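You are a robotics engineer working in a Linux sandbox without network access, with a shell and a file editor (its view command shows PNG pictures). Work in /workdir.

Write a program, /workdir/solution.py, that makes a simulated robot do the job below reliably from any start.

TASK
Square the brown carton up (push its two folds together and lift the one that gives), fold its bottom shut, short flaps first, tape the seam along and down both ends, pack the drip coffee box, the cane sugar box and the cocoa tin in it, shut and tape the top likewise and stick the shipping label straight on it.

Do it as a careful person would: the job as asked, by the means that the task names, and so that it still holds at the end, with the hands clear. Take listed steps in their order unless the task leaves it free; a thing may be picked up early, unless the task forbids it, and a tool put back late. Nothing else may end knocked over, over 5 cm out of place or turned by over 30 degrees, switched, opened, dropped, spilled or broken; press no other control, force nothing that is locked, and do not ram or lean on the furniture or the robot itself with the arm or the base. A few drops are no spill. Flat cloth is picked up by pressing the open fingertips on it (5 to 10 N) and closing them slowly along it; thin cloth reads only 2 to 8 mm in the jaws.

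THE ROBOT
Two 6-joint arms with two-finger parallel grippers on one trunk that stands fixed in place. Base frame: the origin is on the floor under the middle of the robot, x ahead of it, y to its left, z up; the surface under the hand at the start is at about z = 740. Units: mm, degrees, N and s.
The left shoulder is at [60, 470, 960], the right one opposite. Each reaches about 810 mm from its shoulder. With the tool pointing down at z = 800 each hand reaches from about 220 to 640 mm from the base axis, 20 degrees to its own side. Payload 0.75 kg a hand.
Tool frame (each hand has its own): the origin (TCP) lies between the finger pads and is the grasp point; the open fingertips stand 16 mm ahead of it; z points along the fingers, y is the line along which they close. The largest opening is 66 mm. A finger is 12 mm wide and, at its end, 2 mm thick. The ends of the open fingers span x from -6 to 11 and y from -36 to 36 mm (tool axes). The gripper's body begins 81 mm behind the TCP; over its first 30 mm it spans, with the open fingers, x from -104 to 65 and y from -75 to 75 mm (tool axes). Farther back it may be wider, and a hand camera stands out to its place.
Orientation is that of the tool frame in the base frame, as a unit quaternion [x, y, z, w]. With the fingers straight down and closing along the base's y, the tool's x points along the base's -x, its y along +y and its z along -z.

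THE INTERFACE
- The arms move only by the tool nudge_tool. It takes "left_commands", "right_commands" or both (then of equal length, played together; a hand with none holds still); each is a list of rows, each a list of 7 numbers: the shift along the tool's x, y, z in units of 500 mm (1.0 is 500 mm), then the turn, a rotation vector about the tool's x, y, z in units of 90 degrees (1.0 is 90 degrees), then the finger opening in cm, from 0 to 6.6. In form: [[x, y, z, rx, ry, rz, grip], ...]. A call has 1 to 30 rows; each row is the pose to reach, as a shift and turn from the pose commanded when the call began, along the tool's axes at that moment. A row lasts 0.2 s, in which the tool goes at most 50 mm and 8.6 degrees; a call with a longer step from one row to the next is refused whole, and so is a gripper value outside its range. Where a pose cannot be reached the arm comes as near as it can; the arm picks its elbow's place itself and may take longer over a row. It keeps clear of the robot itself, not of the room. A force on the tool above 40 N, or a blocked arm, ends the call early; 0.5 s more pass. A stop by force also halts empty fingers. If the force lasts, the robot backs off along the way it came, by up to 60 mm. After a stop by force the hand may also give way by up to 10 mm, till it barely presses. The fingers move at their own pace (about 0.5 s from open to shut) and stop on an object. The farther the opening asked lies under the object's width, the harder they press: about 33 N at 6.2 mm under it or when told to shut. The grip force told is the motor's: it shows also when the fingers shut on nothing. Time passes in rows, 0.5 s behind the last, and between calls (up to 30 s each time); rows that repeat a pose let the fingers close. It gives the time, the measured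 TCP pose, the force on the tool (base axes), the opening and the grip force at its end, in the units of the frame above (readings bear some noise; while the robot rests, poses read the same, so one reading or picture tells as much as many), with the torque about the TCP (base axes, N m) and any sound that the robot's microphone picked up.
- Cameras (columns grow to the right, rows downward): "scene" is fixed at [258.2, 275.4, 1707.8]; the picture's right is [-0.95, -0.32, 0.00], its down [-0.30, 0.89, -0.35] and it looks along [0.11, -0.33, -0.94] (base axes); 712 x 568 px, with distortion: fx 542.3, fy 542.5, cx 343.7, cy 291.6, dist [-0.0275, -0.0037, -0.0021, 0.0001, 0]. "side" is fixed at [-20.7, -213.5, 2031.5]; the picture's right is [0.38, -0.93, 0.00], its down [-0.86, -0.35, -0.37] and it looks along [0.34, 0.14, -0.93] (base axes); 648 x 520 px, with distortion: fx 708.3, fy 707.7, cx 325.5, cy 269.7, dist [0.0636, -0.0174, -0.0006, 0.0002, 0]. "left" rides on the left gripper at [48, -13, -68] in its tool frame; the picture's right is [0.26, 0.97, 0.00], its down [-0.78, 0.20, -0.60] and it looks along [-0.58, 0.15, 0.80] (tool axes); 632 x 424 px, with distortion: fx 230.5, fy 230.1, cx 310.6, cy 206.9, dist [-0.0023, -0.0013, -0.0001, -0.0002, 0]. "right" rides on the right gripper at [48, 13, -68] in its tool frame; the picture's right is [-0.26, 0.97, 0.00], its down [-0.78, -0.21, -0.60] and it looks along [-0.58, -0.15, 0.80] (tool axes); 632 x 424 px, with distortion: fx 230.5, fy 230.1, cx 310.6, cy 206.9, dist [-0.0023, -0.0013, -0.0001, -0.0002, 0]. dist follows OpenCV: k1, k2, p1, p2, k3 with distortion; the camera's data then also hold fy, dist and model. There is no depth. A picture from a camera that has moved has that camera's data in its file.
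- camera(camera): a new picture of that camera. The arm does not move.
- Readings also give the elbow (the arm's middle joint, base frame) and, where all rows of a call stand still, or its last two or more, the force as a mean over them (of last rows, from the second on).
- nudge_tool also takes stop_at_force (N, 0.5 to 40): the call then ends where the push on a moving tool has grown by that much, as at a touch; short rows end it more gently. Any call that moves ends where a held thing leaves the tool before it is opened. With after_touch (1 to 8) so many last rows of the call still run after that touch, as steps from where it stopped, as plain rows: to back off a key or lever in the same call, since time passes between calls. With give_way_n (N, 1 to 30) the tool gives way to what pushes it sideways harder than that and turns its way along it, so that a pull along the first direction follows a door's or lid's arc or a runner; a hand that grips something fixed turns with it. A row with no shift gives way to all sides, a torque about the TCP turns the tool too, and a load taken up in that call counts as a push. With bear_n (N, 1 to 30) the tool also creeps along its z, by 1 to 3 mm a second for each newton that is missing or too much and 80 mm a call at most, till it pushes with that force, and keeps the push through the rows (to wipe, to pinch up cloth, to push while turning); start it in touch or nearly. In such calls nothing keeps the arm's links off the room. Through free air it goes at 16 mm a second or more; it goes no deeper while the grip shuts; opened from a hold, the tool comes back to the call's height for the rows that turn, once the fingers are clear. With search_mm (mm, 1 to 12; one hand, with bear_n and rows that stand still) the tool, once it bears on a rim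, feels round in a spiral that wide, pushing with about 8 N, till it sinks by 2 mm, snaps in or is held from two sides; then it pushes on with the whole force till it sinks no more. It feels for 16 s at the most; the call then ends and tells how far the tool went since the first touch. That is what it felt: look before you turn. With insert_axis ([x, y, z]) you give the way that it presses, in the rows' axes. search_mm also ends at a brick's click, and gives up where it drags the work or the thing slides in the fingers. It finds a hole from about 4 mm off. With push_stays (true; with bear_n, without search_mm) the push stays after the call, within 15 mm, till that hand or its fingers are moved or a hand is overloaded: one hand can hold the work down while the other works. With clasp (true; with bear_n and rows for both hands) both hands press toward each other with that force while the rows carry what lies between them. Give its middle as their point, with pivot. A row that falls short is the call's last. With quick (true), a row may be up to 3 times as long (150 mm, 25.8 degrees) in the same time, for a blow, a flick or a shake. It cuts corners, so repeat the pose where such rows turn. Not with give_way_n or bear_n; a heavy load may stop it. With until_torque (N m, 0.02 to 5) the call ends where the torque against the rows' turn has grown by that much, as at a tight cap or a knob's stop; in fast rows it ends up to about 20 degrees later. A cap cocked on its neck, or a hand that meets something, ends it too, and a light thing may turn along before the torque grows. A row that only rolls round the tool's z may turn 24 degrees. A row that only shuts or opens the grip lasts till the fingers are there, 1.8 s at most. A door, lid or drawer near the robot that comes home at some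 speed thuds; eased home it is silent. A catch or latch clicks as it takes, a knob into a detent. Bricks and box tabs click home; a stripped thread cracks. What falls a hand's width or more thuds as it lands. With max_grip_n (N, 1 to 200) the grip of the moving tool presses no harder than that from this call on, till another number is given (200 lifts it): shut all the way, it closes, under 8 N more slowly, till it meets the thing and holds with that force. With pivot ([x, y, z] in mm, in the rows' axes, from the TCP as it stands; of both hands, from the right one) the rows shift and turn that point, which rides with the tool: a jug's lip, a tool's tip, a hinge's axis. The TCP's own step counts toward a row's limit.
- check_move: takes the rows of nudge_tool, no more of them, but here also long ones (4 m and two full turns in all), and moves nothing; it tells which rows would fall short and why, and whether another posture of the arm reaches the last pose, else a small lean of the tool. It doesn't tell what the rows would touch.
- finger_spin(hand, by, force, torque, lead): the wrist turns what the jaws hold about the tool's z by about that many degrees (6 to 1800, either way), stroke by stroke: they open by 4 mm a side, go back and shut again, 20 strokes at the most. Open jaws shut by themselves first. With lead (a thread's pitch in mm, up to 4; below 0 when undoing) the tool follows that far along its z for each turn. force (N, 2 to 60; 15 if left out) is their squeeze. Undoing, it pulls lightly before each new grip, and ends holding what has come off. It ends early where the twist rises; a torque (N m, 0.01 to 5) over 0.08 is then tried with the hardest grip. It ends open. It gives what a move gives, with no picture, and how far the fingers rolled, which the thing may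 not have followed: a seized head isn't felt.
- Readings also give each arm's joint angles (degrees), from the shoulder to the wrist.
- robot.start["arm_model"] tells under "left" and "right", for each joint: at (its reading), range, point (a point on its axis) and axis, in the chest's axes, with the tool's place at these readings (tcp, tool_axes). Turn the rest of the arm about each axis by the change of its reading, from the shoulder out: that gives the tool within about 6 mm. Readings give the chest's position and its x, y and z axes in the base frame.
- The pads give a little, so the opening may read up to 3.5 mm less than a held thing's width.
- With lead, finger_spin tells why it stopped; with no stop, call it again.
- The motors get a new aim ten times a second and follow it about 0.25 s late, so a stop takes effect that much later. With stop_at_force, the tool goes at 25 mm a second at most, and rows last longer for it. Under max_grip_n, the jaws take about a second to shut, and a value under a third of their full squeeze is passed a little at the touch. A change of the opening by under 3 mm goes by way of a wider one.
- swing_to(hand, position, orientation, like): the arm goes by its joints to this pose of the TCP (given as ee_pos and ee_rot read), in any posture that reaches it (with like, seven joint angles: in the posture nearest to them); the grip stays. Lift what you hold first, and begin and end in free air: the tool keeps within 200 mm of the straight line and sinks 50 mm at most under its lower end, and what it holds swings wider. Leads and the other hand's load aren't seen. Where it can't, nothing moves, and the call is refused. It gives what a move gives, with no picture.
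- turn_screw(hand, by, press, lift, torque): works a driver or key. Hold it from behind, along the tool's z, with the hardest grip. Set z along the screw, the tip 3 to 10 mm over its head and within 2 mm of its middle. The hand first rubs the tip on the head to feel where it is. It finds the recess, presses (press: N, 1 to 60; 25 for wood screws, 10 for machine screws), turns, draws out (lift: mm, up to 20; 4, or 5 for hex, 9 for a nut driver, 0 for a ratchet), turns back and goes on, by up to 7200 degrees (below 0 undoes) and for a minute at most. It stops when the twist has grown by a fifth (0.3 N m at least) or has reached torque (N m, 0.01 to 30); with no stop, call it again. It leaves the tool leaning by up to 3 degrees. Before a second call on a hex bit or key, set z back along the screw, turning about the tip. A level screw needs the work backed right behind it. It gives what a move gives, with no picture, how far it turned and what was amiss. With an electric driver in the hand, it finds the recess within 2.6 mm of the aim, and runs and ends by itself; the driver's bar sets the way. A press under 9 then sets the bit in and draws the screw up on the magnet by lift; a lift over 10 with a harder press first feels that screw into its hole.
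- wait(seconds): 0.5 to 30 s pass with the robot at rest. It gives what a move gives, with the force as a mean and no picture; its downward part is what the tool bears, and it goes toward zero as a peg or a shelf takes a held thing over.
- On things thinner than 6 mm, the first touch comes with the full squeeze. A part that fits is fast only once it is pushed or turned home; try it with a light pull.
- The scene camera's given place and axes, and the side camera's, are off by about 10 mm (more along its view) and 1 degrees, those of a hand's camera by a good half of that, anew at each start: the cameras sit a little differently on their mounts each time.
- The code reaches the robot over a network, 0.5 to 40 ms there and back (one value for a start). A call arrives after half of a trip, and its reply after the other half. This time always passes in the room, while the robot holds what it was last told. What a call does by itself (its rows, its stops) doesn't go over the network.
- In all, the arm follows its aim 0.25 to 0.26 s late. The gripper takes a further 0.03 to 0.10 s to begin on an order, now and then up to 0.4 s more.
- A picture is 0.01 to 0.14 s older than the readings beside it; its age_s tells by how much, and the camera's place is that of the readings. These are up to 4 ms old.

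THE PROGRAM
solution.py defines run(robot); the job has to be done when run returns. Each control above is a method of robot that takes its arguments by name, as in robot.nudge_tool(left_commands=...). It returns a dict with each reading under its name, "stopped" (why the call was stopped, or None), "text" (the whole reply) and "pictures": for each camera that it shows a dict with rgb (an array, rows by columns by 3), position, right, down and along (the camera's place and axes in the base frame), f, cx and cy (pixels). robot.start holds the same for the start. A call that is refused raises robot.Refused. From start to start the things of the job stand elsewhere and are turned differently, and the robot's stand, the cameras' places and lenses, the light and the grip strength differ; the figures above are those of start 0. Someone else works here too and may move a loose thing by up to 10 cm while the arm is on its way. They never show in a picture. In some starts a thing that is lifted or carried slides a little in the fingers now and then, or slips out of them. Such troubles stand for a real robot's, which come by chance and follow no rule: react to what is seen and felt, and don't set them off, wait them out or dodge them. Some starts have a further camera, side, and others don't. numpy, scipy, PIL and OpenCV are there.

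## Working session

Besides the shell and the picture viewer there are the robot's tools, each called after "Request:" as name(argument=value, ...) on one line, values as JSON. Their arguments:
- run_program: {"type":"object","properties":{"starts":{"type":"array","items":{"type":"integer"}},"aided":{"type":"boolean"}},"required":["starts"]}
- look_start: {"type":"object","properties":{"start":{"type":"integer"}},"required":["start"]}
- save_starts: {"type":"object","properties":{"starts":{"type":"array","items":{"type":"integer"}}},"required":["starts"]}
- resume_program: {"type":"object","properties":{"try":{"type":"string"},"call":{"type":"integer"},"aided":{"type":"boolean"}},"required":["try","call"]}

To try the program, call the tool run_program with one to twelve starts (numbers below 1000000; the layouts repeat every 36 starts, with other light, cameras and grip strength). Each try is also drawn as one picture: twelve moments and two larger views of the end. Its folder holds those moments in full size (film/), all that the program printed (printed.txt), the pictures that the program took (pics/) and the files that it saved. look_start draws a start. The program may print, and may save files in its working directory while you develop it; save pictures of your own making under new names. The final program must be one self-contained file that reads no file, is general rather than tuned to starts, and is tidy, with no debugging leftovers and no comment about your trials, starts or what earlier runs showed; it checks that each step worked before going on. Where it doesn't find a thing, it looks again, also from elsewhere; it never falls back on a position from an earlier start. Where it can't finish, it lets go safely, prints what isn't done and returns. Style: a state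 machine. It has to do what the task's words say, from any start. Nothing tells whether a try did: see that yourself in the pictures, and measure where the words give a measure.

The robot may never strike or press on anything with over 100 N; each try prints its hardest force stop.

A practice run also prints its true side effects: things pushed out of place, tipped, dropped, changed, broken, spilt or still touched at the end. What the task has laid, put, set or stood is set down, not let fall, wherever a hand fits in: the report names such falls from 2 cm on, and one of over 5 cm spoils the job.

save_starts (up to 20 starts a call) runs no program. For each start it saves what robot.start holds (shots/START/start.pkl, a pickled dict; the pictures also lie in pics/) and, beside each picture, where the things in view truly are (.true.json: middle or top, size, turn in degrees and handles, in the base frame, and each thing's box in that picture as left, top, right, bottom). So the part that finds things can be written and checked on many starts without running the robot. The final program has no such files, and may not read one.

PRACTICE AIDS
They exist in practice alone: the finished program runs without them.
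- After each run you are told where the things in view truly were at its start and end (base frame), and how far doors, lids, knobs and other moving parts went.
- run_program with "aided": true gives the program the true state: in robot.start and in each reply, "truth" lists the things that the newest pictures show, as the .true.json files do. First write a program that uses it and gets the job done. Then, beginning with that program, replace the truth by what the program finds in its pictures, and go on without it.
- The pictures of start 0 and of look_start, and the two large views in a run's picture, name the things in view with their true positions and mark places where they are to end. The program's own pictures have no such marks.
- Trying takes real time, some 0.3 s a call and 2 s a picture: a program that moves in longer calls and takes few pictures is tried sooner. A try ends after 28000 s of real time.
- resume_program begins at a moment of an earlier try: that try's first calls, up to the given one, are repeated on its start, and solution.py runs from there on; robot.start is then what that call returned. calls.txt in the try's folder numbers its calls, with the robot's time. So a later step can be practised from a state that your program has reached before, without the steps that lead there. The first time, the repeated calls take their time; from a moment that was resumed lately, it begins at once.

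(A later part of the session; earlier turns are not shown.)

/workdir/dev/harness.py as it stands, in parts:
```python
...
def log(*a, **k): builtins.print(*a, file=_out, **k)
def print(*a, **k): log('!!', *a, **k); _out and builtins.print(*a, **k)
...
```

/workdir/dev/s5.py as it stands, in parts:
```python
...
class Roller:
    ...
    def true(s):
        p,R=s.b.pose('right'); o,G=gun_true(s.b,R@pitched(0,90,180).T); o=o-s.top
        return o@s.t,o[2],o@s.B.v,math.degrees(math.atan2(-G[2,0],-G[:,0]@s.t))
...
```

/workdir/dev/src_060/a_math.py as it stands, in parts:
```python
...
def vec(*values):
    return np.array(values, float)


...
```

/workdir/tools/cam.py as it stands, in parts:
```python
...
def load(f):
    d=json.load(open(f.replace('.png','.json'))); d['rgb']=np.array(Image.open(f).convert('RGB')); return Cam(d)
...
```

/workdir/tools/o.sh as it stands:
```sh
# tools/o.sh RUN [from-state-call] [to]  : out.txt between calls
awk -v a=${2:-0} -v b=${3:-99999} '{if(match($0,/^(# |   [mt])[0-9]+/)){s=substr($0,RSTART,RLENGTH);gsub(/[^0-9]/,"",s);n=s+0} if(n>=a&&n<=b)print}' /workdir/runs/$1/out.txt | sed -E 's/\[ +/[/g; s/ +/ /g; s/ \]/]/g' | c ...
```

```bash
cd /workdir && W=150 tools/o.sh 060_start0 325 420 | grep -v "find\|fit" | head -70
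```

```text
 m326 l [364 309 829] e[-1 1 1] F[-4 2 0] g66 btf=-24 ftf=-25 ltf=-28 lw=88
 = drip coffee box [381.9 296.1] err [-0.1 6.1] -0
 m329 l [404 282 792] e[-2 1 0] F[-4 2 1] g66 ftf=-25 ltf=-28 lw=88
 m330 l [403 281 767] e[-2 0 -1] F[1 0 1] g66 ftf=-25 ltf=-28 lw=88
 m331 l [403 281 766] e[-2 0 -2] F[1 0 4] g50 ftf=-25 ltf=-28 lw=88
 m332 l [376 -18 967] e[-1 1 -3] F[-4 7 -3] g50 btf=-24 ftf=-25 ltf=-28 lw=88 rtf=-30
 m334 r [277 -139 1084] e[-1 1 0] F[-2 -2 -2] g66 btf=-24 ftf=-25 ltf=-28 lw=88 rtf=-30
 = carton [371.9 -17.4 -52.9] flaps [-29 -32 -23 -24] err [-0. 5.6] 0.4 z 792 btf=-24 ftf=-25 ltf=-28 lw=88 rtf=-30
 m338 l [370 -17 859] e[-2 0 -1] F[-6 8 -2] g50 btf=-24 ftf=-25 ltf=-28 lw=88 rtf=-30
 m339 l [364 -6 775] e[0 1 0] F[1 -2 3] g50 btf=-24 ftf=-25 ltf=-28 lw=88
 m340 l [363 -4 773] e[-1 2 -2] F[-1 2 2] g62 btf=-24 ftf=-25 ltf=-28 lw=88
 m341 l [373 -17 971] e[1 0 1] F[6 -8 2] g66 btf=-24 ftf=-25 ltf=-28 lw=88 rtf=-30
# 341 check_packing t=538 real=910
 = in carton drip coffee box True [-41. -1. 768.] yaw 1
# 344 pack t=540 real=914
 enter 344 left room 12 option [0] [14 -2 129 -7 37 19]
 m346 l [398 400 816] e[-2 0 0] F[-4 0 1] g66 ftf=-25 ltf=-28 lw=88
 = cane sugar box [420.6 402.3] err [-0.4 6.3] 0
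 MOVED 349 cane sugar box [421. 396. 755.] -> [418. 335. 755.]
 m349 l [447 402 780] e[-1 -1 0] F[-4 0 2] g62 ftf=-25 ltf=-28 lw=88
 m350 l [448 402 755] e[0 0 -1] F[1 0 2] g62 ftf=-25 ltf=-28 lw=88
 m351 l [448 403 755] e[-1 1 -1] F[-1 0 1] g0 ftf=-25 ltf=-28 lw=88
 m352 l [448 403 754] e[-1 1 -2] F[2 -1 2] g66 ftf=-25 ltf=-28 lw=88
!! pack: the cane sugar box is not in the fingers
 m353 l [446 403 870] e[0 1 -1] F[-1 -1 -3] g66 ftf=-25 ltf=-28 lw=88
# 354 check_packing t=555 real=933
 = in carton cane sugar box False [-257. 252. 755.] yaw 53
 = cane sugar box [417.1 340.] err [-0.9 6.] -0
# 367 pack t=567 real=953
 enter 367 left room 8 option [0] [25 1 125 -11 39 32]
 m369 l [395 341 816] e[-2 1 0] F[-4 2 1] g66 ftf=-25 ltf=-28 lw=88
 = cane sugar box [421.2 340.5] err [3.2 6.5] 0
 m372 l [446 341 781] e[-3 0 1] F[-11 3 8] g62 ftf=-25 ltf=-28 lw=88
 STOP 373 in row 3 (left hand): the force on the tool passed its limit at 48 N (the readings are from 
 m373 l [445 341 776] e[0 0 0] F[-3 2 5] g63 ftf=-25 ltf=-28 lw=88
!! pack: stopped in row 3 (left hand): the force on the tool passed its limit at 48 N (the readings are from after the stop); the commanded pose is no
 m374 l [442 339 889] e[0 -2 -1] F[-1 -1 -2] g64 btf=-24 ftf=-25 ltf=-28 lw=88
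# 375 check_packing t=578 real=969
 m377 l [333 33 1006] e[-2 -1 0] F[-4 6 -2] g64 btf=-24 ftf=-25 ltf=-28 lw=88 rtf=-30
 = in carton cane sugar box False [-257. 252. 755.] yaw 53
 = cane sugar box [417.9 340.6] err [-0.1 6.6] -0
# 389 pack t=592 real=991
 enter 389 left room 7 option [0] [25 1 125 -11 39 33]
 m391 l [397 340 817] e[-1 0 0] F[-4 0 0] g64 ftf=-25 ltf=-28 lw=88
 = cane sugar box [420.9 340.5] err [2.9 6.5] 0
 m394 l [446 340 781] e[-3 0 1] F[-11 4 8] g64 ftf=-25 ltf=-28 lw=88
 STOP 395 in row 3 (left hand): the force on the tool passed its limit at 46 N (the readings are from 
 m395 l [443 341 773] e[0 0 0] F[-2 1 0] g64 ftf=-25 ltf=-28 lw=88
!! pack: stopped in row 3 (left hand): the force on the tool passed its limit at 46 N (the readings are from after the stop); the commanded pose is no
 m396 l [442 339 887] e[1 -2 -1] F[0 0 -2] g63 btf=-24 ftf=-25 ltf=-28 lw=88
# 397 check_packing t=603 real=1005
 m399 l [332 32 1006] e[-3 -1 0] F[-4 5 -3] g66 btf=-24 ftf=-25 ltf=-28 lw=88 rtf=-30
 = in carton cane sugar box False [-257. 252. 755.] yaw 53
 = cane sugar box [417.9 340.8] err [-0.1 6.8] -0
# 411 pack t=616 real=1026
 enter 411 left room 7 option [0] [25 1 125 -11 39 32]
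 m413 l [397 341 817] e[-1 0 1] F[-4 0 1] g66 ftf=-25 ltf=-28 lw=88
 = cane sugar box [420.7 340.6] err [2.7 6.6] 0
 m416 l [446 340 781] e[-3 0 1] F[-10 3 7] g61 ftf=-25 ltf=-28 lw=88
 STOP 417 in row 3 (left hand): the force on the tool passed its limit at 48 N (the readings are from 
 m417 l [444 341 775] e[-1 0 0] F[-4 1 4] g63 ftf=-25 ltf=-28 lw=88
!! pack: stopped in row 3 (left hand): the force on the tool passed its limit at 48 N (the readings are from after the stop); the commanded pose is no
 m418 l [442 339 888] e[-1 -2 -1] F[0 0 -3] g62 btf=-24 ftf=-25 ltf=-28 lw=88
!! Not done: packing the cane sugar box, packing the cocoa tin, shutting the top, taping the top, the label
# 419 end t=627 real=1042
```

```bash
cd /workdir && W=150 tools/o.sh 060_start11 276 292 | grep -v "fit" | head -30; W=150 tools/o.sh 060_start13 268 284 | grep -v "fit" | head -30; cat tools/slips.py | head -20
```

```text
 m276 r [305 39 867] e[2 0 0] F[-2 10 -5] g23 
 t276 true 121 -55 v -1 psi 43 est 119 -54 want 120 -54 42 -4 0 gap 22.7
 m277 r [305 39 868] e[2 -1 1] F[-2 10 -7] g23 
 t277 true 122 -55 v -2 psi 49 est 119 -53 want 120 -54 48 -4 0 gap 22.7 snap
 m278 r [279 73 875] e[-1 0 3] F[1 -8 -4] g23 
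 t278 true 165 -47 v -3 psi 49 est 162 -45 want 160 -48 48 0 0 gap 22.7
 m280 r [467 -201 982] e[0 0 2] F[-5 0 -4] g22 
 t280 true -177 57 v 1 psi 117 est -185 51 want -170 60 120 0 0 gap 21.5
 m281 r [533 -442 873] e[0 -1 1] F[0 0 -1] g22 
 m282 r [475 -280 918] e[-2 -2 3] F[1 0 -1] g25 
 STOP 283 in row 3 (right hand): the held thing left the tool; the commanded pose is now the measured 
 m283 r [468 -468 880] e[0 0 0] F[0 1 -4] g0 
!! tape: stopped in row 3 (right hand): the held thing left the tool; the commanded pose is now the measured one
 m284 l [429 -7 1025] e[0 0 -1] F[0 0 -3] g0 
# 288 check_tape t=460 real=803
 m290 l [281 69 1157] e[-1 0 -1] F[-3 6 -5] g66 
 m268 r [296 35 861] e[1 -2 1] F[-3 11 -6] g28 
 t268 true 120 -63 v -0 psi 44 est 122 -56 want 120 -54 42 -4 0 gap 27.5
 m269 r [294 37 860] e[-2 0 0] F[-4 10 -6] g28 
 t269 true 121 -62 v -2 psi 49 est 122 -54 want 120 -54 48 -4 0 gap 27.5 snap
 m270 r [270 69 870] e[-1 0 4] F[0 -7 -3] g28 
 t270 true 162 -52 v 1 psi 50 est 161 -44 want 160 -48 48 0 0 gap 27.5
 m272 r [475 -196 976] e[0 -3 2] F[-4 -1 -5] g22 
 t272 true -224 23 v 24 psi 103 est -226 31 want -170 60 120 0 0 gap 21.7
 SOUND 273 thud
 m273 r [529 -442 878] e[6 -3 9] F[1 -1 2] g23 
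 STOP 274 in row 4 (right hand): the held thing left the tool; the commanded pose is now the measured 
 m274 r [523 -431 867] e[-1 1 0] F[0 1 -4] g0 
!! tape: stopped in row 4 (right hand): the held thing left the tool; the commanded pose is now the measured one
 m275 l [420 3 1025] e[-1 1 -1] F[0 0 -2] g0 
 MOVED 276 red tape gun [558. -290. 1066.] -> [570. -612. 769.]
# 279 check_tape t=433 real=722
 m281 l [276 73 1158] e[-2 -1 0] F[-3 5 -4] g66 
import sys,glob,pickle,numpy as np
from scipy.spatial.transform import Rotation
np.set_printoptions(precision=0,suppress=True,linewidth=170)
for d in sorted(sum((glob.glob(f'/workdir/runs/{r}_start*') for r in sys.argv[1:]),[])):
    try: L=pickle.load(open(d+'/log.pkl','rb'))[0]
    except Exception: continue
    last={}; out=[]; F=[]
    for k,name,r in L:
        t=r.get('truth') or []; t=t['things'] if isinstance(t,dict) else t
        if 'right_ee_pos' not in r: continue
        for x in t:
            n=x['name']
            if n not in ('red tape gun','drip coffee box','cane sugar box','cocoa tin','shipping label'): continue
            a='right' if 'gun' in n else 'left'
            R=Rotation.from_quat(r[a+'_ee_rot']).as_matrix(); p=np.array(r[a+'_ee_pos'])
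            loc=R.T@((x['handles'][0] if 'gun' in n else x['centre'])-p)
            held=r[a+'_gripper_force']>10 and np.linalg.norm(loc)<130 and (r[a+'_finger_gap']>10 or 'label' in n)
            if held and 'gun' in n: F.append(r[a+'_gripper_force'])
            if held and n in last and np.linalg.norm(loc-last[n][1])>(9 if 'gun' in n else 5) and 'label' not in n: out.append(f"{k} {n.split()[-2]} {last[n][1]}->{loc} t={r['time']:.0f}")
            if held: last[n]=(k,loc)
```

```bash
cd /workdir && cat src/g_taping.py
```

```text
# ------------------------------------------------------------------------------------------------ taping

GUN_GRIP = (vec(-192, 33.2, -3), pitched(0, 90, 180))   # the TCP's pose in the gun's frame
GUN_MASS_CENTRE, GUN_WEIGHT = vec(-130, 45, 0), 3.5
ROLLER = 12.0
END_WALL = OUTER_LENGTH + ROLLER
DOWN_THE_END, NEAR_EDGE = -48, -4   # heights over the top: of the strip's ends, and of the end wall's upper edge


def with_gun(roller, axes, grip, push=NONE):
    return Pose(roller + axes @ grip[0], axes @ grip[1], 0, push)


def bear_gun(arm, grip):
    arm.tip = -grip[1].T @ grip[0]
    arm.load = grip[1].T @ (GUN_MASS_CENTRE - grip[0]), GUN_WEIGHT


def gun_lift(gun, twist, x):
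    """The hand's way from where it grips the lying gun, askew by twist: it turns the gun on the table, rolls it up
    over its back edge, so that its weight does not twist it in the fingers, and lifts it."""
    grip = (GUN_GRIP[0] - 7 * Z, GUN_GRIP[1])
    across, edge = turn(90 * Z), vec(-106, 114, -29)
    pivot = vec(x, -470, GUN_HEIGHT) + across @ (edge - grip[0] * LEVEL)
    first = with_gun(gun.at(z=GUN_HEIGHT), turn(gun.heading * Z), grip)
    path = [first._replace(R=turn(twist * Z) @ first.R)]
    for roll in np.linspace(0, 72, 13):
        axes = across @ turn(-roll * X)
        path.append(with_gun(pivot - axes @ edge + (2 + roll / 30) * Z, axes, grip))
    return path + [path[-1].shifted(vec(10, 0, 60)), Pose(vec(520, -470, 1060), pitched(0, 0), 0, NONE)]


def measure_grip(eyes, grip, spread):
    """How far the gun sits otherwise in the right hand than grip has it."""
    hands = eyes.hands
    picture = eyes.snap(hands.right)
    picture.slack = picture.slack / 4
    shape, red = held_gun(hands.where(hands.right), grip, spread), picture.mask("red")

    def likeness(x):
        expected = picture.filled(picture.silhouette(shape.hulls(x)))
        return (expected & red).sum() / (expected | red).sum()

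    guess = max((vec(slid, 0, 0, 0) for slid in range(-60, 31, 3)), key=likeness)
    if abs(guess[0]) > 24:
        raise Setback("the gun has slid in the fingers")
    sighting = fit(shape, guess, [picture])
    return sighting.x if sighting.quality > 0.15 else guess


class TapeRun:
    """One strip of tape: up the carton's +u end, along the seam and down the other end, feeling for the edges and
    listening for the tape as it comes off the roll.

    A key gives the roller's goal in the seam's plane: how far along, how high over the top, the gun's lean, and the
    push along and down. The leans are such that the pushes do not pry the fingers open."""

    def __init__(self, eyes, box, grip, bare):
        self.eyes, self.hands, self.arm, self.box, self.grip = eyes, eyes.hands, eyes.hands.right, box, grip
        self.along, self.top = -box.u, box.at(z=5.5)
        self.bare = bare          # which of the TAPE_SPOTS have no tape yet
        self.first_gap = self.hands.gap(self.arm)
        self.prying = -1          # which way the push pries the fingers open
        self.offset = NONE        # where the roller was felt to be, less where the readings have it
        self.heard_at = -math.inf
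        self.detours = [-12, 12, 0, -24, 24]
        self.aside, self.trim, self.key = 0.0, 0.0, (-END_WALL - 5, 65, 145, 0, 0)

    def held(self):
        """The grip, turned by as much as the fingers are pried open."""
        wider = max(0, self.hands.gap(self.arm) - self.first_gap - 0.1)
        pry = self.prying * (3 * wider + min(2.5, 5 * max(0, wider - 0.15)))
        return self.grip[0], turn(pry * Z) @ self.grip[1]

    def look(self):
        change = measure_grip(self.eyes, self.held(), vec(2, 2, 6, 2))
        slid = abs(change[0]) > 9
        self.grip, self.offset = shifted_grip(self.grip, change * (slid, 1, 1, 0)), self.offset * (not slid)

    def pose(self, key):
        along, height, lean, push, press = key
        co, si = cos_sin(lean)
        x, y = -self.along * co - Z * si, Z * co - self.along * si
        roller = self.top - self.offset + self.along * along + Z * height + self.box.v * (self.aside - self.trim)
        return with_gun(roller, np.column_stack([x, y, np.cross(x, y)]), self.held(), push * self.along - press * Z)

    @property
    def place(self):
        d = self.hands.tip(self.arm) + self.offset - self.top
        return vec(d @ self.along, d[2])

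    def go(self, *keys, step=10):
        """Move through keys; returns what was heard on the way."""
        before = len(self.hands.sounds)
        route = between([self.key, *keys], lambda d: max(2, norm(d[:2]) / step, abs(d[2]) / 4))
        bear_gun(self.arm, self.held())
        self.hands.move(right=[self.pose(key) for key in route], step=max(step, 24))
        self.key = keys[-1]
        bear_gun(self.arm, self.held())
        self.trim = np.clip(0.7 * self.trim + 0.3 * self.hands.lag(self.arm) @ self.box.v, -10, 10)
        if "rip" in self.hands.sounds[before:]:
            self.heard_at = self.key[0]
        return self.hands.sounds[before:]

    def felt(self, axis, value):
        """Take it that the roller is at this value of an axis; returns how far off it seemed."""
        miss = self.place[axis] - value
        if abs(miss) > 30:
            raise Setback("the roller is not where it should be")
        self.offset = self.offset - (self.along, Z)[axis] * miss
        return miss

    def settle(self, axis, key):
        for _ in range(4):
            self.go(key)
            if abs(self.felt(axis, key[axis])) < 2:
                return
        raise Setback("the roller did not find the carton")

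    def roll_to_edge(self, axis, sense, keys, expected):
        """Roll on till the surface falls away, and take the roller's place from that edge."""
        before = 0
        for key in keys:
            self.go(key)
            fell = max(0, sense * self.felt(axis, key[axis]))
            if key[1 - axis] > expected and (fell > 3.5 or fell + before > 5):
                fell += before
                break
            before = fell if fell > 1.2 else 0
        else:
            raise Setback("the roller did not find the carton's edge")
        past = math.sqrt(ROLLER ** 2 - max(0, ROLLER - fell) ** 2)
        self.felt(axis, keys[0][axis] + sense * fell)
        self.felt(1 - axis, past + (OUTER_LENGTH if axis else NEAR_EDGE))
        self.key = (*self.place, *self.key[2:])

    def on_end(self, height, away=0, push=0):
        lean = ramp(self.top[2] + height - TABLE, (50, 143), (105, 170))
        return -END_WALL - away, height, lean, push, -push / 6

    def on_top(self, along, up=0, press=5):
        return along, ROLLER + up, ramp(along, (-97, 98), (-83, 90), (-20, 90), (78, 38)), press / 10, press

    def up_the_end(self):
        self.go(self.key)
        for push in (4, 5.5):
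            self.look()
            self.go(self.on_end(30, 35), self.on_end(-5, 35), self.on_end(DOWN_THE_END, 35), step=20)
            self.go(self.on_end(DOWN_THE_END, 12))
            self.settle(0, self.on_end(DOWN_THE_END, 0, 2.5))
            self.roll_to_edge(0, 1, [self.on_end(height, 0, push) for height in range(DOWN_THE_END, 40, 8)], -24)
            self.go((-114, 24, self.key[2], 0, 0))
            if self.heard_at > -math.inf or not self.bare[:3].any():
                break
        self.blame_the_grip()
        self.go((-108, 24, 140, 0, 0))
        self.look()
        self.land(-100)
        self.heard_at = -97

    def blame_the_grip(self):
        """While the gun is level, a miss in height comes from how it sits in the fingers, and will turn with it."""
        tilt = math.degrees(self.offset[2] / norm(self.grip[0]))
        self.grip, self.offset = (self.grip[0], turn(tilt * Z) @ self.grip[1]), self.offset * LEVEL

    def land(self, along):
        """Set the roller down on the top; if it drops over the edge instead, a little farther on."""
        for up, press in ((14, 0), (7, 0), (0, 4.5)):
            self.go(self.on_top(along, up, press))
        if self.place[1] < ROLLER - 6 or self.place[0] < along - 4:
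            self.go(self.on_top(along - 8, 14, 0))
            self.offset = self.offset - 9 * self.along
            self.go(self.on_top(along, 14, 0))
        self.settle(1, self.on_top(along, 0, 4.5))

    def step_on_top(self, along):
        """Roll a little way, and hop over what may stop the roller."""
        for _ in range(3):
            self.go(self.on_top(along))
            stuck = self.place[0]
            if stuck > along - 8:
                self.felt(1, ROLLER)
                return
            self.key = self.on_top(stuck)
            self.go(self.on_top(stuck, 12, 0), self.on_top(stuck + 16, 12, 0), self.on_top(stuck + 16))
        raise Setback("the roller is stuck")

    def roll_on_top(self, goal):
        """Roll to a place. Where no tape has come off for a stretch, go back and try again a little to one side."""
        while self.key[0] < goal:
            self.step_on_top(min(goal, self.key[0] + 20))
            here = self.key[0]
            if not self.bare[3:-3][abs(TAPE_SPOTS[3:-3, 0] + here) < 30].all():
                self.heard_at = here
            if here - self.heard_at > 32 and self.detours:
                self.go(self.on_top(here, 14, 0))
                self.aside = self.detours.pop(0)
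                self.land(max(-101, self.heard_at - 20))

    def along_the_seam(self):
        """Once the tape holds the flaps, the left hand makes way and pins the carton beside the seam."""
        def pin(u, v, z, pitch, heading=self.box.heading - 58, press=0):
            return left.pose(self.box.at(u, v, z), pitch, heading, grip=0, push=-press * Z)

        left = self.hands.left
        self.roll_on_top(-20)
        self.hands.move(left=left.pose(self.box.at(-55, 0, 40), 45), step=12)
        self.hands.move(left=[pin(-70, 90, 60, 58, None), pin(-60, 90, 60, 45), pin(0, 62, 25, 32)], step=30)
        self.hands.move(left=pin(0, 62, 9, 32, press=10), step=6)
        self.roll_on_top(78)
        self.roll_to_edge(1, -1, [self.on_top(along, 0, 4.5) for along in range(84, 150, 6)], 85)

    def down_the_end(self):
        """Roll down the far end, from just under its edge, and lean the gun till its blade cuts the tape."""
        def on_wall(height, push=4, lean=24):
            return END_WALL + 7 * (push == 0), height, lean, -push, 0

        def roll(*heights):
            for height in heights:
                self.go(on_wall(height, lean=24 + 6 * (height < -30)))
                self.felt(0, END_WALL)

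        self.go(on_wall(8, 0, 38), on_wall(-4, 0))
        self.look()
        self.prying, self.heard_at = 1, -math.inf
        for first, aside in ((-5, 0), (-1, -10), (1, 20)):
            self.aside += aside
            self.go(on_wall(first, 0))
            self.settle(0, on_wall(first - 3, 3))
            for _ in range(4):
                roll(first)
                if self.place[1] > first - 3:
                    break
            roll(-12, -20, -29, -38)
            if self.heard_at > -math.inf or not self.bare[-3:].any():
                break
            self.go(on_wall(-38, 0))
        roll(DOWN_THE_END, DOWN_THE_END - 6)
        for lean in range(36, 70, 6):
            if self.go(on_wall(DOWN_THE_END - 6, lean=lean))[-1:] == ["snap"]:
                break

    def leave(self):
        """Back off the carton and fly the gun over it to the near end."""
        along, height, lean = self.key[:3]
        if abs(along) > OUTER_LENGTH:
            along = math.copysign(END_WALL + 40, along)
        self.go((along, height + 6, lean, 0, 0))
        self.go((along, 60, ramp(along, (-160, 120), (160, 70)), 0, 0), (-END_WALL - 50, 60, 120, 0, 0), step=24)
```

```bash
cd /workdir && cat > /tmp/a.py <<'EOF'
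exec(open('tools/v.py').read())
import sys
for run,a,b in (('060_start11',276,330),('060_start13',266,290),('058_start7',515,531)):
    L=pickle.load(open(f'runs/{run}/log.pkl','rb'))[0]; last=None
    for k,name,r in L:
        if a<=k<=b:
            t=r.get('truth') or []; t=t['things'] if isinstance(t,dict) else t
            g=[x for x in t if 'gun' in x['name']]
            s=str({q:g[0][q] for q in ('centre','yaw','tilt','handles')}) if g else ''
            if k<a+9 or s and s!=last:
                R=Rotation.from_quat(r['right_ee_rot']).as_matrix() if 'right_ee_rot' in r else None
                print(run,k,name[:5],r.get('time'),r.get('right_ee_pos'),r.get('right_finger_gap'),r.get('right_gripper_force'),s if s!=last else '', R.T@(vec(*g[0]['handles'][0])-r['right_ee_pos']) if g and R is not None else '')
            last=s or last
    print([ (k,x['centre'],x['yaw'],x['tilt']) for k,_,r in L for x in (lambda t:t['things'] if isinstance(t,dict) else t)(r.get('truth') or []) if 'gun' in x['name']][0])
EOF
python3 /tmp/a.py | cut -c1-230; python3 tools/slips.py 060 | cut -c1-260
```

```text
060_start11 276 nudge 431.5 [244.1, 134.9, 1015.7] 22.7 31.8 {'centre': [264.0, 96.0, 996.0], 'yaw': -57.0, 'tilt': 90, 'handles': [[221.0, 163.0, 1046.0]]} [-46.7  -2.7  -7.1]
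060_start11 277 nudge 432.4 [253.0, 121.2, 1028.1] 22.7 31.1 {'centre': [272.0, 84.0, 1003.0], 'yaw': -57.0, 'tilt': 90, 'handles': [[232.0, 147.0, 1062.0]]} [-47.   -2.8  -6.6]
060_start11 278 nudge 434.0 [227.0, 154.8, 1036.1] 22.7 32.2 {'centre': [246.0, 118.0, 1011.0], 'yaw': -57.0, 'tilt': 90, 'handles': [[206.0, 180.0, 1070.0]]} [-46.6  -2.8  -6.6]
060_start11 279 nudge 439.6 [405.9, -114.4, 1166.0] 21.5 31.9 {'centre': [411.0, -125.0, 1116.0], 'yaw': 105.0, 'tilt': 91, 'handles': [[402.0, -113.0, 1210.0]]} [-43.7   3.5  -5.4]
060_start11 280 nudge 443.0 [538.0, -314.6, 1129.5] 21.5 31.9 {'centre': [529.0, -302.0, 1077.0], 'yaw': 122.0, 'tilt': 91, 'handles': [[543.0, -326.0, 1168.0]]} [-39.9   5.5  -4.2]
060_start11 281 nudge 445.2 [519.1, -479.9, 1061.5] 21.5 32.1 {'centre': [520.0, -491.0, 1013.0], 'yaw': 9.0, 'tilt': 94, 'handles': [[514.0, -475.0, 1107.0]]} [-45.5   4.   -5.9]
060_start11 282 nudge 449.4 [451.1, -479.8, 890.2] 24.8 30.1 {'centre': [494.0, -393.0, 839.0], 'yaw': 74.0, 'tilt': 70, 'handles': [[476.0, -476.0, 882.0]]} [ 4.5  0.2 26.1]
060_start11 283 nudge 450.4 [449.9, -480.0, 881.8] 0.2 23.9 {'centre': [552.0, -580.0, 769.0], 'yaw': 15.0, 'tilt': 0, 'handles': [[466.0, -621.0, 769.0]]} [-139.1 -102.    55.8]
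060_start11 284 nudge 453.3 [450.1, -480.1, 882.2] 0.2 23.5  [-139.  -102.4   55.7]
(1, [457.0, -608.0, 769.0], 10.0, 0)
060_start13 266 nudge 406.7 [208.4, 153.1, 984.6] 26.5 20.9 {'centre': [233.0, 112.0, 973.0], 'yaw': -52.0, 'tilt': 92, 'handles': [[179.0, 182.0, 1010.0]]} [-45.7 -14.   -7.8]
060_start13 267 nudge 407.6 [217.5, 143.3, 999.3] 27.1 21.1 {'centre': [241.0, 103.0, 982.0], 'yaw': -52.0, 'tilt': 92, 'handles': [[190.0, 170.0, 1027.0]]} [-44.6 -13.5  -7.8]
060_start13 268 nudge 408.6 [225.3, 131.9, 1011.9] 27.5 21.5 {'centre': [248.0, 93.0, 990.0], 'yaw': -52.0, 'tilt': 92, 'handles': [[200.0, 156.0, 1043.0]]} [-43.7 -14.7  -7.6]
060_start13 269 nudge 409.5 [232.6, 120.2, 1022.8] 27.5 20.4 {'centre': [254.0, 83.0, 996.0], 'yaw': -52.0, 'tilt': 92, 'handles': [[209.0, 142.0, 1056.0]]} [-43.4 -14.   -7.3]
060_start13 270 nudge 411.1 [209.6, 151.1, 1033.4] 27.5 21.0 {'centre': [231.0, 114.0, 1007.0], 'yaw': -52.0, 'tilt': 92, 'handles': [[186.0, 172.0, 1068.0]]} [-43.5 -15.4  -8. ]
060_start13 271 nudge 417.0 [407.4, -101.1, 1161.8] 21.9 18.9 {'centre': [422.0, -119.0, 1109.0], 'yaw': -23.0, 'tilt': 95, 'handles': [[396.0, -99.0, 1198.0]]} [-36.8  -0.   -9.3]
060_start13 272 nudge 420.4 [552.9, -287.6, 1126.8] 21.7 18.3 {'centre': [558.0, -290.0, 1066.0], 'yaw': 103.0, 'tilt': 96, 'handles': [[553.0, -300.0, 1160.0]]} [-34.2  -3.2  -8.6]
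060_start13 273 nudge 422.3 [522.3, -471.6, 1071.0] 22.6 0.2  
060_start13 274 nudge 423.5 [519.7, -471.9, 1058.1] 0.1 14.3  
060_start13 276 swing 428.1 [520.2, -472.1, 1060.1] 0.1 14.9 {'centre': [570.0, -612.0, 769.0], 'yaw': 97.0, 'tilt': 0, 'handles': [[598.0, -703.0, 769.0]]} [ 286.2 -237.4   76.4]
(26, [547.0, -537.0, 769.0], 3.0, 0)
058_start7 515 nudge 805.9 [203.3, 190.2, 929.8] 21.4 33.0 {'centre': [229.0, 151.0, 925.0], 'yaw': -49.0, 'tilt': 90, 'handles': [[168.0, 220.0, 949.0]]} [-48.9  -2.2 -10.2]
058_start7 516 nudge 806.8 [203.3, 190.6, 921.3] 21.4 32.6 {'centre': [229.0, 151.0, 917.0], 'yaw': -49.0, 'tilt': 90, 'handles': [[168.0, 220.0, 940.0]]} [-48.4  -2.  -10.6]
058_start7 517 nudge 807.8 [213.1, 181.6, 927.9] 21.4 32.9 {'centre': [238.0, 143.0, 918.0], 'yaw': -49.0, 'tilt': 90, 'handles': [[179.0, 210.0, 951.0]]} [-48.9  -1.4 -10.6]
058_start7 518 nudge 808.7 [214.2, 180.0, 919.6] 21.9 33.6 {'centre': [239.0, 141.0, 909.0], 'yaw': -49.0, 'tilt': 90, 'handles': [[181.0, 208.0, 944.0]]} [-48.6  -2.8 -10.4]
058_start7 519 nudge 809.8 [212.3, 183.0, 913.6] 21.8 33.0 {'centre': [237.0, 144.0, 904.0], 'yaw': -49.0, 'tilt': 90, 'handles': [[179.0, 211.0, 937.0]]} [-48.1  -4.  -10.4]
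058_start7 520 nudge 810.7 [225.8, 168.9, 925.3] 22.6 33.2 {'centre': [249.0, 131.0, 909.0], 'yaw': -50.0, 'tilt': 90, 'handles': [[195.0, 195.0, 954.0]]} [-48.3  -4.5  -9.9]
058_start7 521 nudge 811.8 [233.4, 157.4, 938.5] 23.4 32.8 {'centre': [256.0, 121.0, 917.0], 'yaw': -49.0, 'tilt': 90, 'handles': [[204.0, 180.0, 970.0]]} [-46.8  -7.2 -11.2]
058_start7 522 nudge 812.7 [240.8, 145.0, 950.1] 23.9 32.7 {'centre': [263.0, 111.0, 924.0], 'yaw': -48.0, 'tilt': 90, 'handles': [[213.0, 166.0, 984.0]]} [-46.8  -7.3 -11.1]
058_start7 523 nudge 814.3 [212.9, 176.6, 960.5] 24.1 32.7 {'centre': [235.0, 141.0, 935.0], 'yaw': -47.0, 'tilt': 91, 'handles': [[185.0, 197.0, 993.0]]} [-45.5  -7.4 -11.1]
058_start7 524 nudge 819.9 [427.9, -67.5, 1090.0] 21.5 33.1 {'centre': [434.0, -79.0, 1038.0], 'yaw': -21.0, 'tilt': 92, 'handles': [[416.0, -63.0, 1131.0]]} [-41.7   5.1  -9. ]
058_start7 525 nudge 823.2 [586.9, -254.0, 1062.5] 23.1 1.9 {'centre': [571.0, -236.0, 947.0], 'yaw': 117.0, 'tilt': 94, 'handles': [[570.0, -245.0, 1042.0]]} [24.8 11.3 -6.4]
058_start7 528 swing 829.1 [566.6, -309.0, 1071.3] 0.3 26.0 {'centre': [582.0, -360.0, 767.0], 'yaw': 141.0, 'tilt': 176, 'handles': [[643.0, -432.0, 761.0]]} [ 281.5 -194.2   17.1]
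(26, [526.0, -521.0, 769.0], 14.0, 0)
060_start0
    grip 33
    197 tape [-47.  -4.  -3.]->[-58.  -3.  -8.] t=314
    198 tape [-58.  -3.  -8.]->[-46. -15.  -7.] t=318
    199 tape [-46. -15.  -7.]->[-56.  -7. -10.] t=321
    217 tape [-56.  -8. -10.]->[-47. -12.  -7.] t=342
    255 tape [-32. -11.   2.]->[-40. -14.  -4.] t=389
    256 tape [-40. -14.  -4.]->[-50. -11.  -9.] t=392
    258 tape [-44. -16.  -6.]->[-55.  -3.  -8.] t=398
    259 tape [-55.  -3.  -8.]->[-44.  -3.  -3.] t=404
060_start11
    grip 32
    282 tape [-45.   4.  -6.]->[ 4.  0. 26.] t=449
    372 sugar [33.  2. 14.]->[36.  6. 18.] t=601
    398 sugar [111.   7.  34.]->[ 86.   4. -47.] t=640
    469 tape [-35.   1. -10.]->[-44.   5. -12.] t=765
    470 tape [-44.   5. -12.]->[-30.   5. -11.] t=768
    533 tape [-26.   0. -15.]->[-35.  -0.  -7.] t=856
060_start13
    grip 21
    74 sugar [ 2. -2. 16.]->[ 7. -2. 14.] t=103
    87 coffee [19. -2. 17.]->[23. -1. 16.] t=128
    89 coffee [26.  1. 15.]->[31.  7. 13.] t=132
    271 tape [-43. -15.  -8.]->[-37.  -0.  -9.] t=417
    340 coffee [32. -3. 22.]->[32. -8. 22.] t=537
    362 sugar [34. -3. 15.]->[33. -9. 16.] t=570
    382 cocoa [ 4.  2. 18.]->[ 3. -4. 19.] t=601
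    389 sugar [108. -11.  34.]->[ 88.  -9. -47.] t=611
060_start15
    grip 33
    62 sugar [ 6.  6. 12.]->[13.  5. 15.] t=79
    86 coffee [ 4.  8. 17.]->[ 8.  4. 20.] t=130
    213 tape [-45.   1.  -6.]->[-57.   2. -12.] t=349
    214 tape [-57.   2. -12.]->[-44. -12. -10.] t=354
    215 tape [-44. -12. -10.]->[-56.  -4. -15.] t=357
    232 tape [-55.  -6. -14.]->[-45. -10. -12.] t=377
    270 tape [-31.  -7.  -3.]->[-39. -11. -13.] t=425
    271 tape [-39. -11. -13.]->[-48. -10. -18.] t=428
060_start16
    grip 21
    213 tape [-45.  -5.  -9.]->[-29.   1. -12.] t=349
    214 tape [-29.   1. -12.]->[-45.  15. -15.] t=354
    215 tape [-45.  15. -15.]->[-31.  10. -10.] t=357
    236 tape [-30.   9.  -9.]->[-42.  13. -12.] t=382
    282 tape [-51. -11. -20.]->[-40.   4. -18.] t=438
    283 tape [-40.   4. -18.]->[-29.  12. -13.] t=441
    284 tape [-29.  12. -13.]->[-37.  14. -19.] t=443
    285 tape [-37.  14. -19.]->[-22.   1. -18.] t=447
060_start17
    grip 33
    197 tape [-45.   1.  -7.]->[-41.  -6.   3.] t=305
    198 tape [-41.  -6.   3.]->[-37.   7.   4.] t=310
    199 tape [-37.   7.   4.]->[-45.  -9.   2.] t=313
    217 tape [-43.  -8.   3.]->[-37.  -1.   3.] t=334
    254 tape [-49.   2.  -3.]->[-36.   6.  -1.] t=379
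    255 tape [-36.   6.  -1.]->[-39.  -9.  -1.] t=382
    256 tape [-39.  -9.  -1.]->[-33.   5.  -0.] t=384
    257 tape [-33.   5.  -0.]->[-37.  -6.  -0.] t=388
060_start19
    grip 22
    215 tape [-44.  -2.  -7.]->[-57.   0. -14.] t=344
    216 tape [-57.   0. -14.]->[-41. -14. -10.] t=348
    217 tape [-41. -14. -10.]->[-54.  -8. -14.] t=351
    235 tape [-53.  -8. -15.]->[-43. -13. -12.] t=373
    275 tape [-24. -15.  -2.]->[-26. -16. -12.] t=421
    276 tape [-26. -16. -12.]->[-36. -12. -17.] t=425
    278 tape [-31. -14. -14.]->[-46.  -0. -17.] t=431
    279 tape [-46.  -0. -17.]->[-39.  -0.  -7.] t=436
060_start24
    grip 26
    77 coffee [11. -4. 22.]->[11.  1. 23.] t=109
    430 sugar [109.   3.  34.]->[ 85.   2. -47.] t=683
    556 tape [-39.  -6.  -3.]->[-32.  -0. -11.] t=878
060_start25
    grip 33
    217 tape [-53.  -4.  -8.]->[-40. -11.  -6.] t=352
    218 tape [-40. -11.  -6.]->[-53. -10. -11.] t=355
    238 tape [-53. -10. -11.]->[-44. -12.  -8.] t=379
    276 tape [-43. -11.  -6.]->[-51. -12. -11.] t=428
    277 tape [-51. -12. -11.]->[-40. -10.  -6.] t=430
    278 tape [-40. -10.  -6.]->[-53.  -3.  -9.] t=434
    394 sugar [107.  -1.  31.]->[ 83.  -3. -51.] t=627
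    462 tape [-55.  -3.  -7.]->[-41. -10.  -6.] t=750
060_start28
    grip 20
    229 tape [-38.   2.  -7.]->[-20.  -2.  -1.] t=373
    230 tape [-20.  -2.  -1.]->[-35.  23.  -3.] t=377
    231 tape [-35.  23.  -3.]->[-23.   4.   2.] t=380
    247 tape [-22.  -3.   3.]->[-23.   6.   2.] t=398
    250 tape [-23.   5.   3.]->[-32.  18.  -1.] t=402
    289 tape [-52.  -1. -13.]->[-37.  14.  -8.] t=449
    290 tape [-37.  14.  -8.]->[-23.  10.  -1.] t=453
    291 tape [-23.  10.  -1.]->[-29.  20.  -6.] t=455
060_start35
    grip 20
    95 cocoa [ 7.  2. 17.]->[12.  6. 15.] t=143
    217 tape [-46.  -0.  -7.]->[-29.   1.  -6.] t=353
    218 tape [-29.   1.  -6.]->[-51.  18. -10.] t=358
    219 tape [-51.  18. -10.]->[-31.  10.  -3.] t=361
    235 tape [-27.   4.  -2.]->[-32.  12.  -3.] t=379
    238 tape [-33.  13.  -3.]->[-49.  16.  -7.] t=383
    276 tape [-58. -20. -16.]->[-48.   6. -13.] t=430
    277 tape [-48.   6. -13.]->[-33.  16.  -9.] t=434
060_start9
    grip 33
    231 tape [-52.  -6.   0.]->[-35.  -9.   2.] t=366
    232 tape [-35.  -9.   2.]->[-53. -14.  -3.] t=368
    250 tape [-52. -15.  -3.]->[-39. -13.  -0.] t=390
    288 tape [-37.  -8.   1.]->[-49. -17.  -5.] t=439
    289 tape [-49. -17.  -5.]->[-36. -10.   1.] t=441
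    290 tape [-36. -10.   1.]->[-50.  -6.  -2.] t=445
    407 sugar [110.   6.  31.]->[ 86.   5. -51.] t=638
    471 tape [-46.  -1.  -2.]->[-55.  -6.   2.] t=752
```

```bash
cd /workdir && python3 - <<'EOF'
import json,glob,cv2,numpy as np
for f in sorted(glob.glob('shots/9/pics/*.true.json'))[:1]:
    d=json.load(open(f)); 
    if isinstance(d,dict): print({k:v for k,v in d.items() if k!='things'})
a=cv2.imread('runs/059_start9/see_0075.jpg')[190:424,150:430]; a=cv2.resize(cv2.rotate(a,cv2.ROTATE_180),None,fx=2.2,fy=2.2,interpolation=cv2.INTER_CUBIC)
b=cv2.imread('runs/060_start13/film.png')[600:,0:640]; b=cv2.resize(b,None,fx=a.shape[0]/400,fy=a.shape[0]/400)
cv2.imwrite('view/m.png',np.hstack([a,b[:a.shape[0]]]))
EOF
```

```text
{'time_s': 0.0}
```

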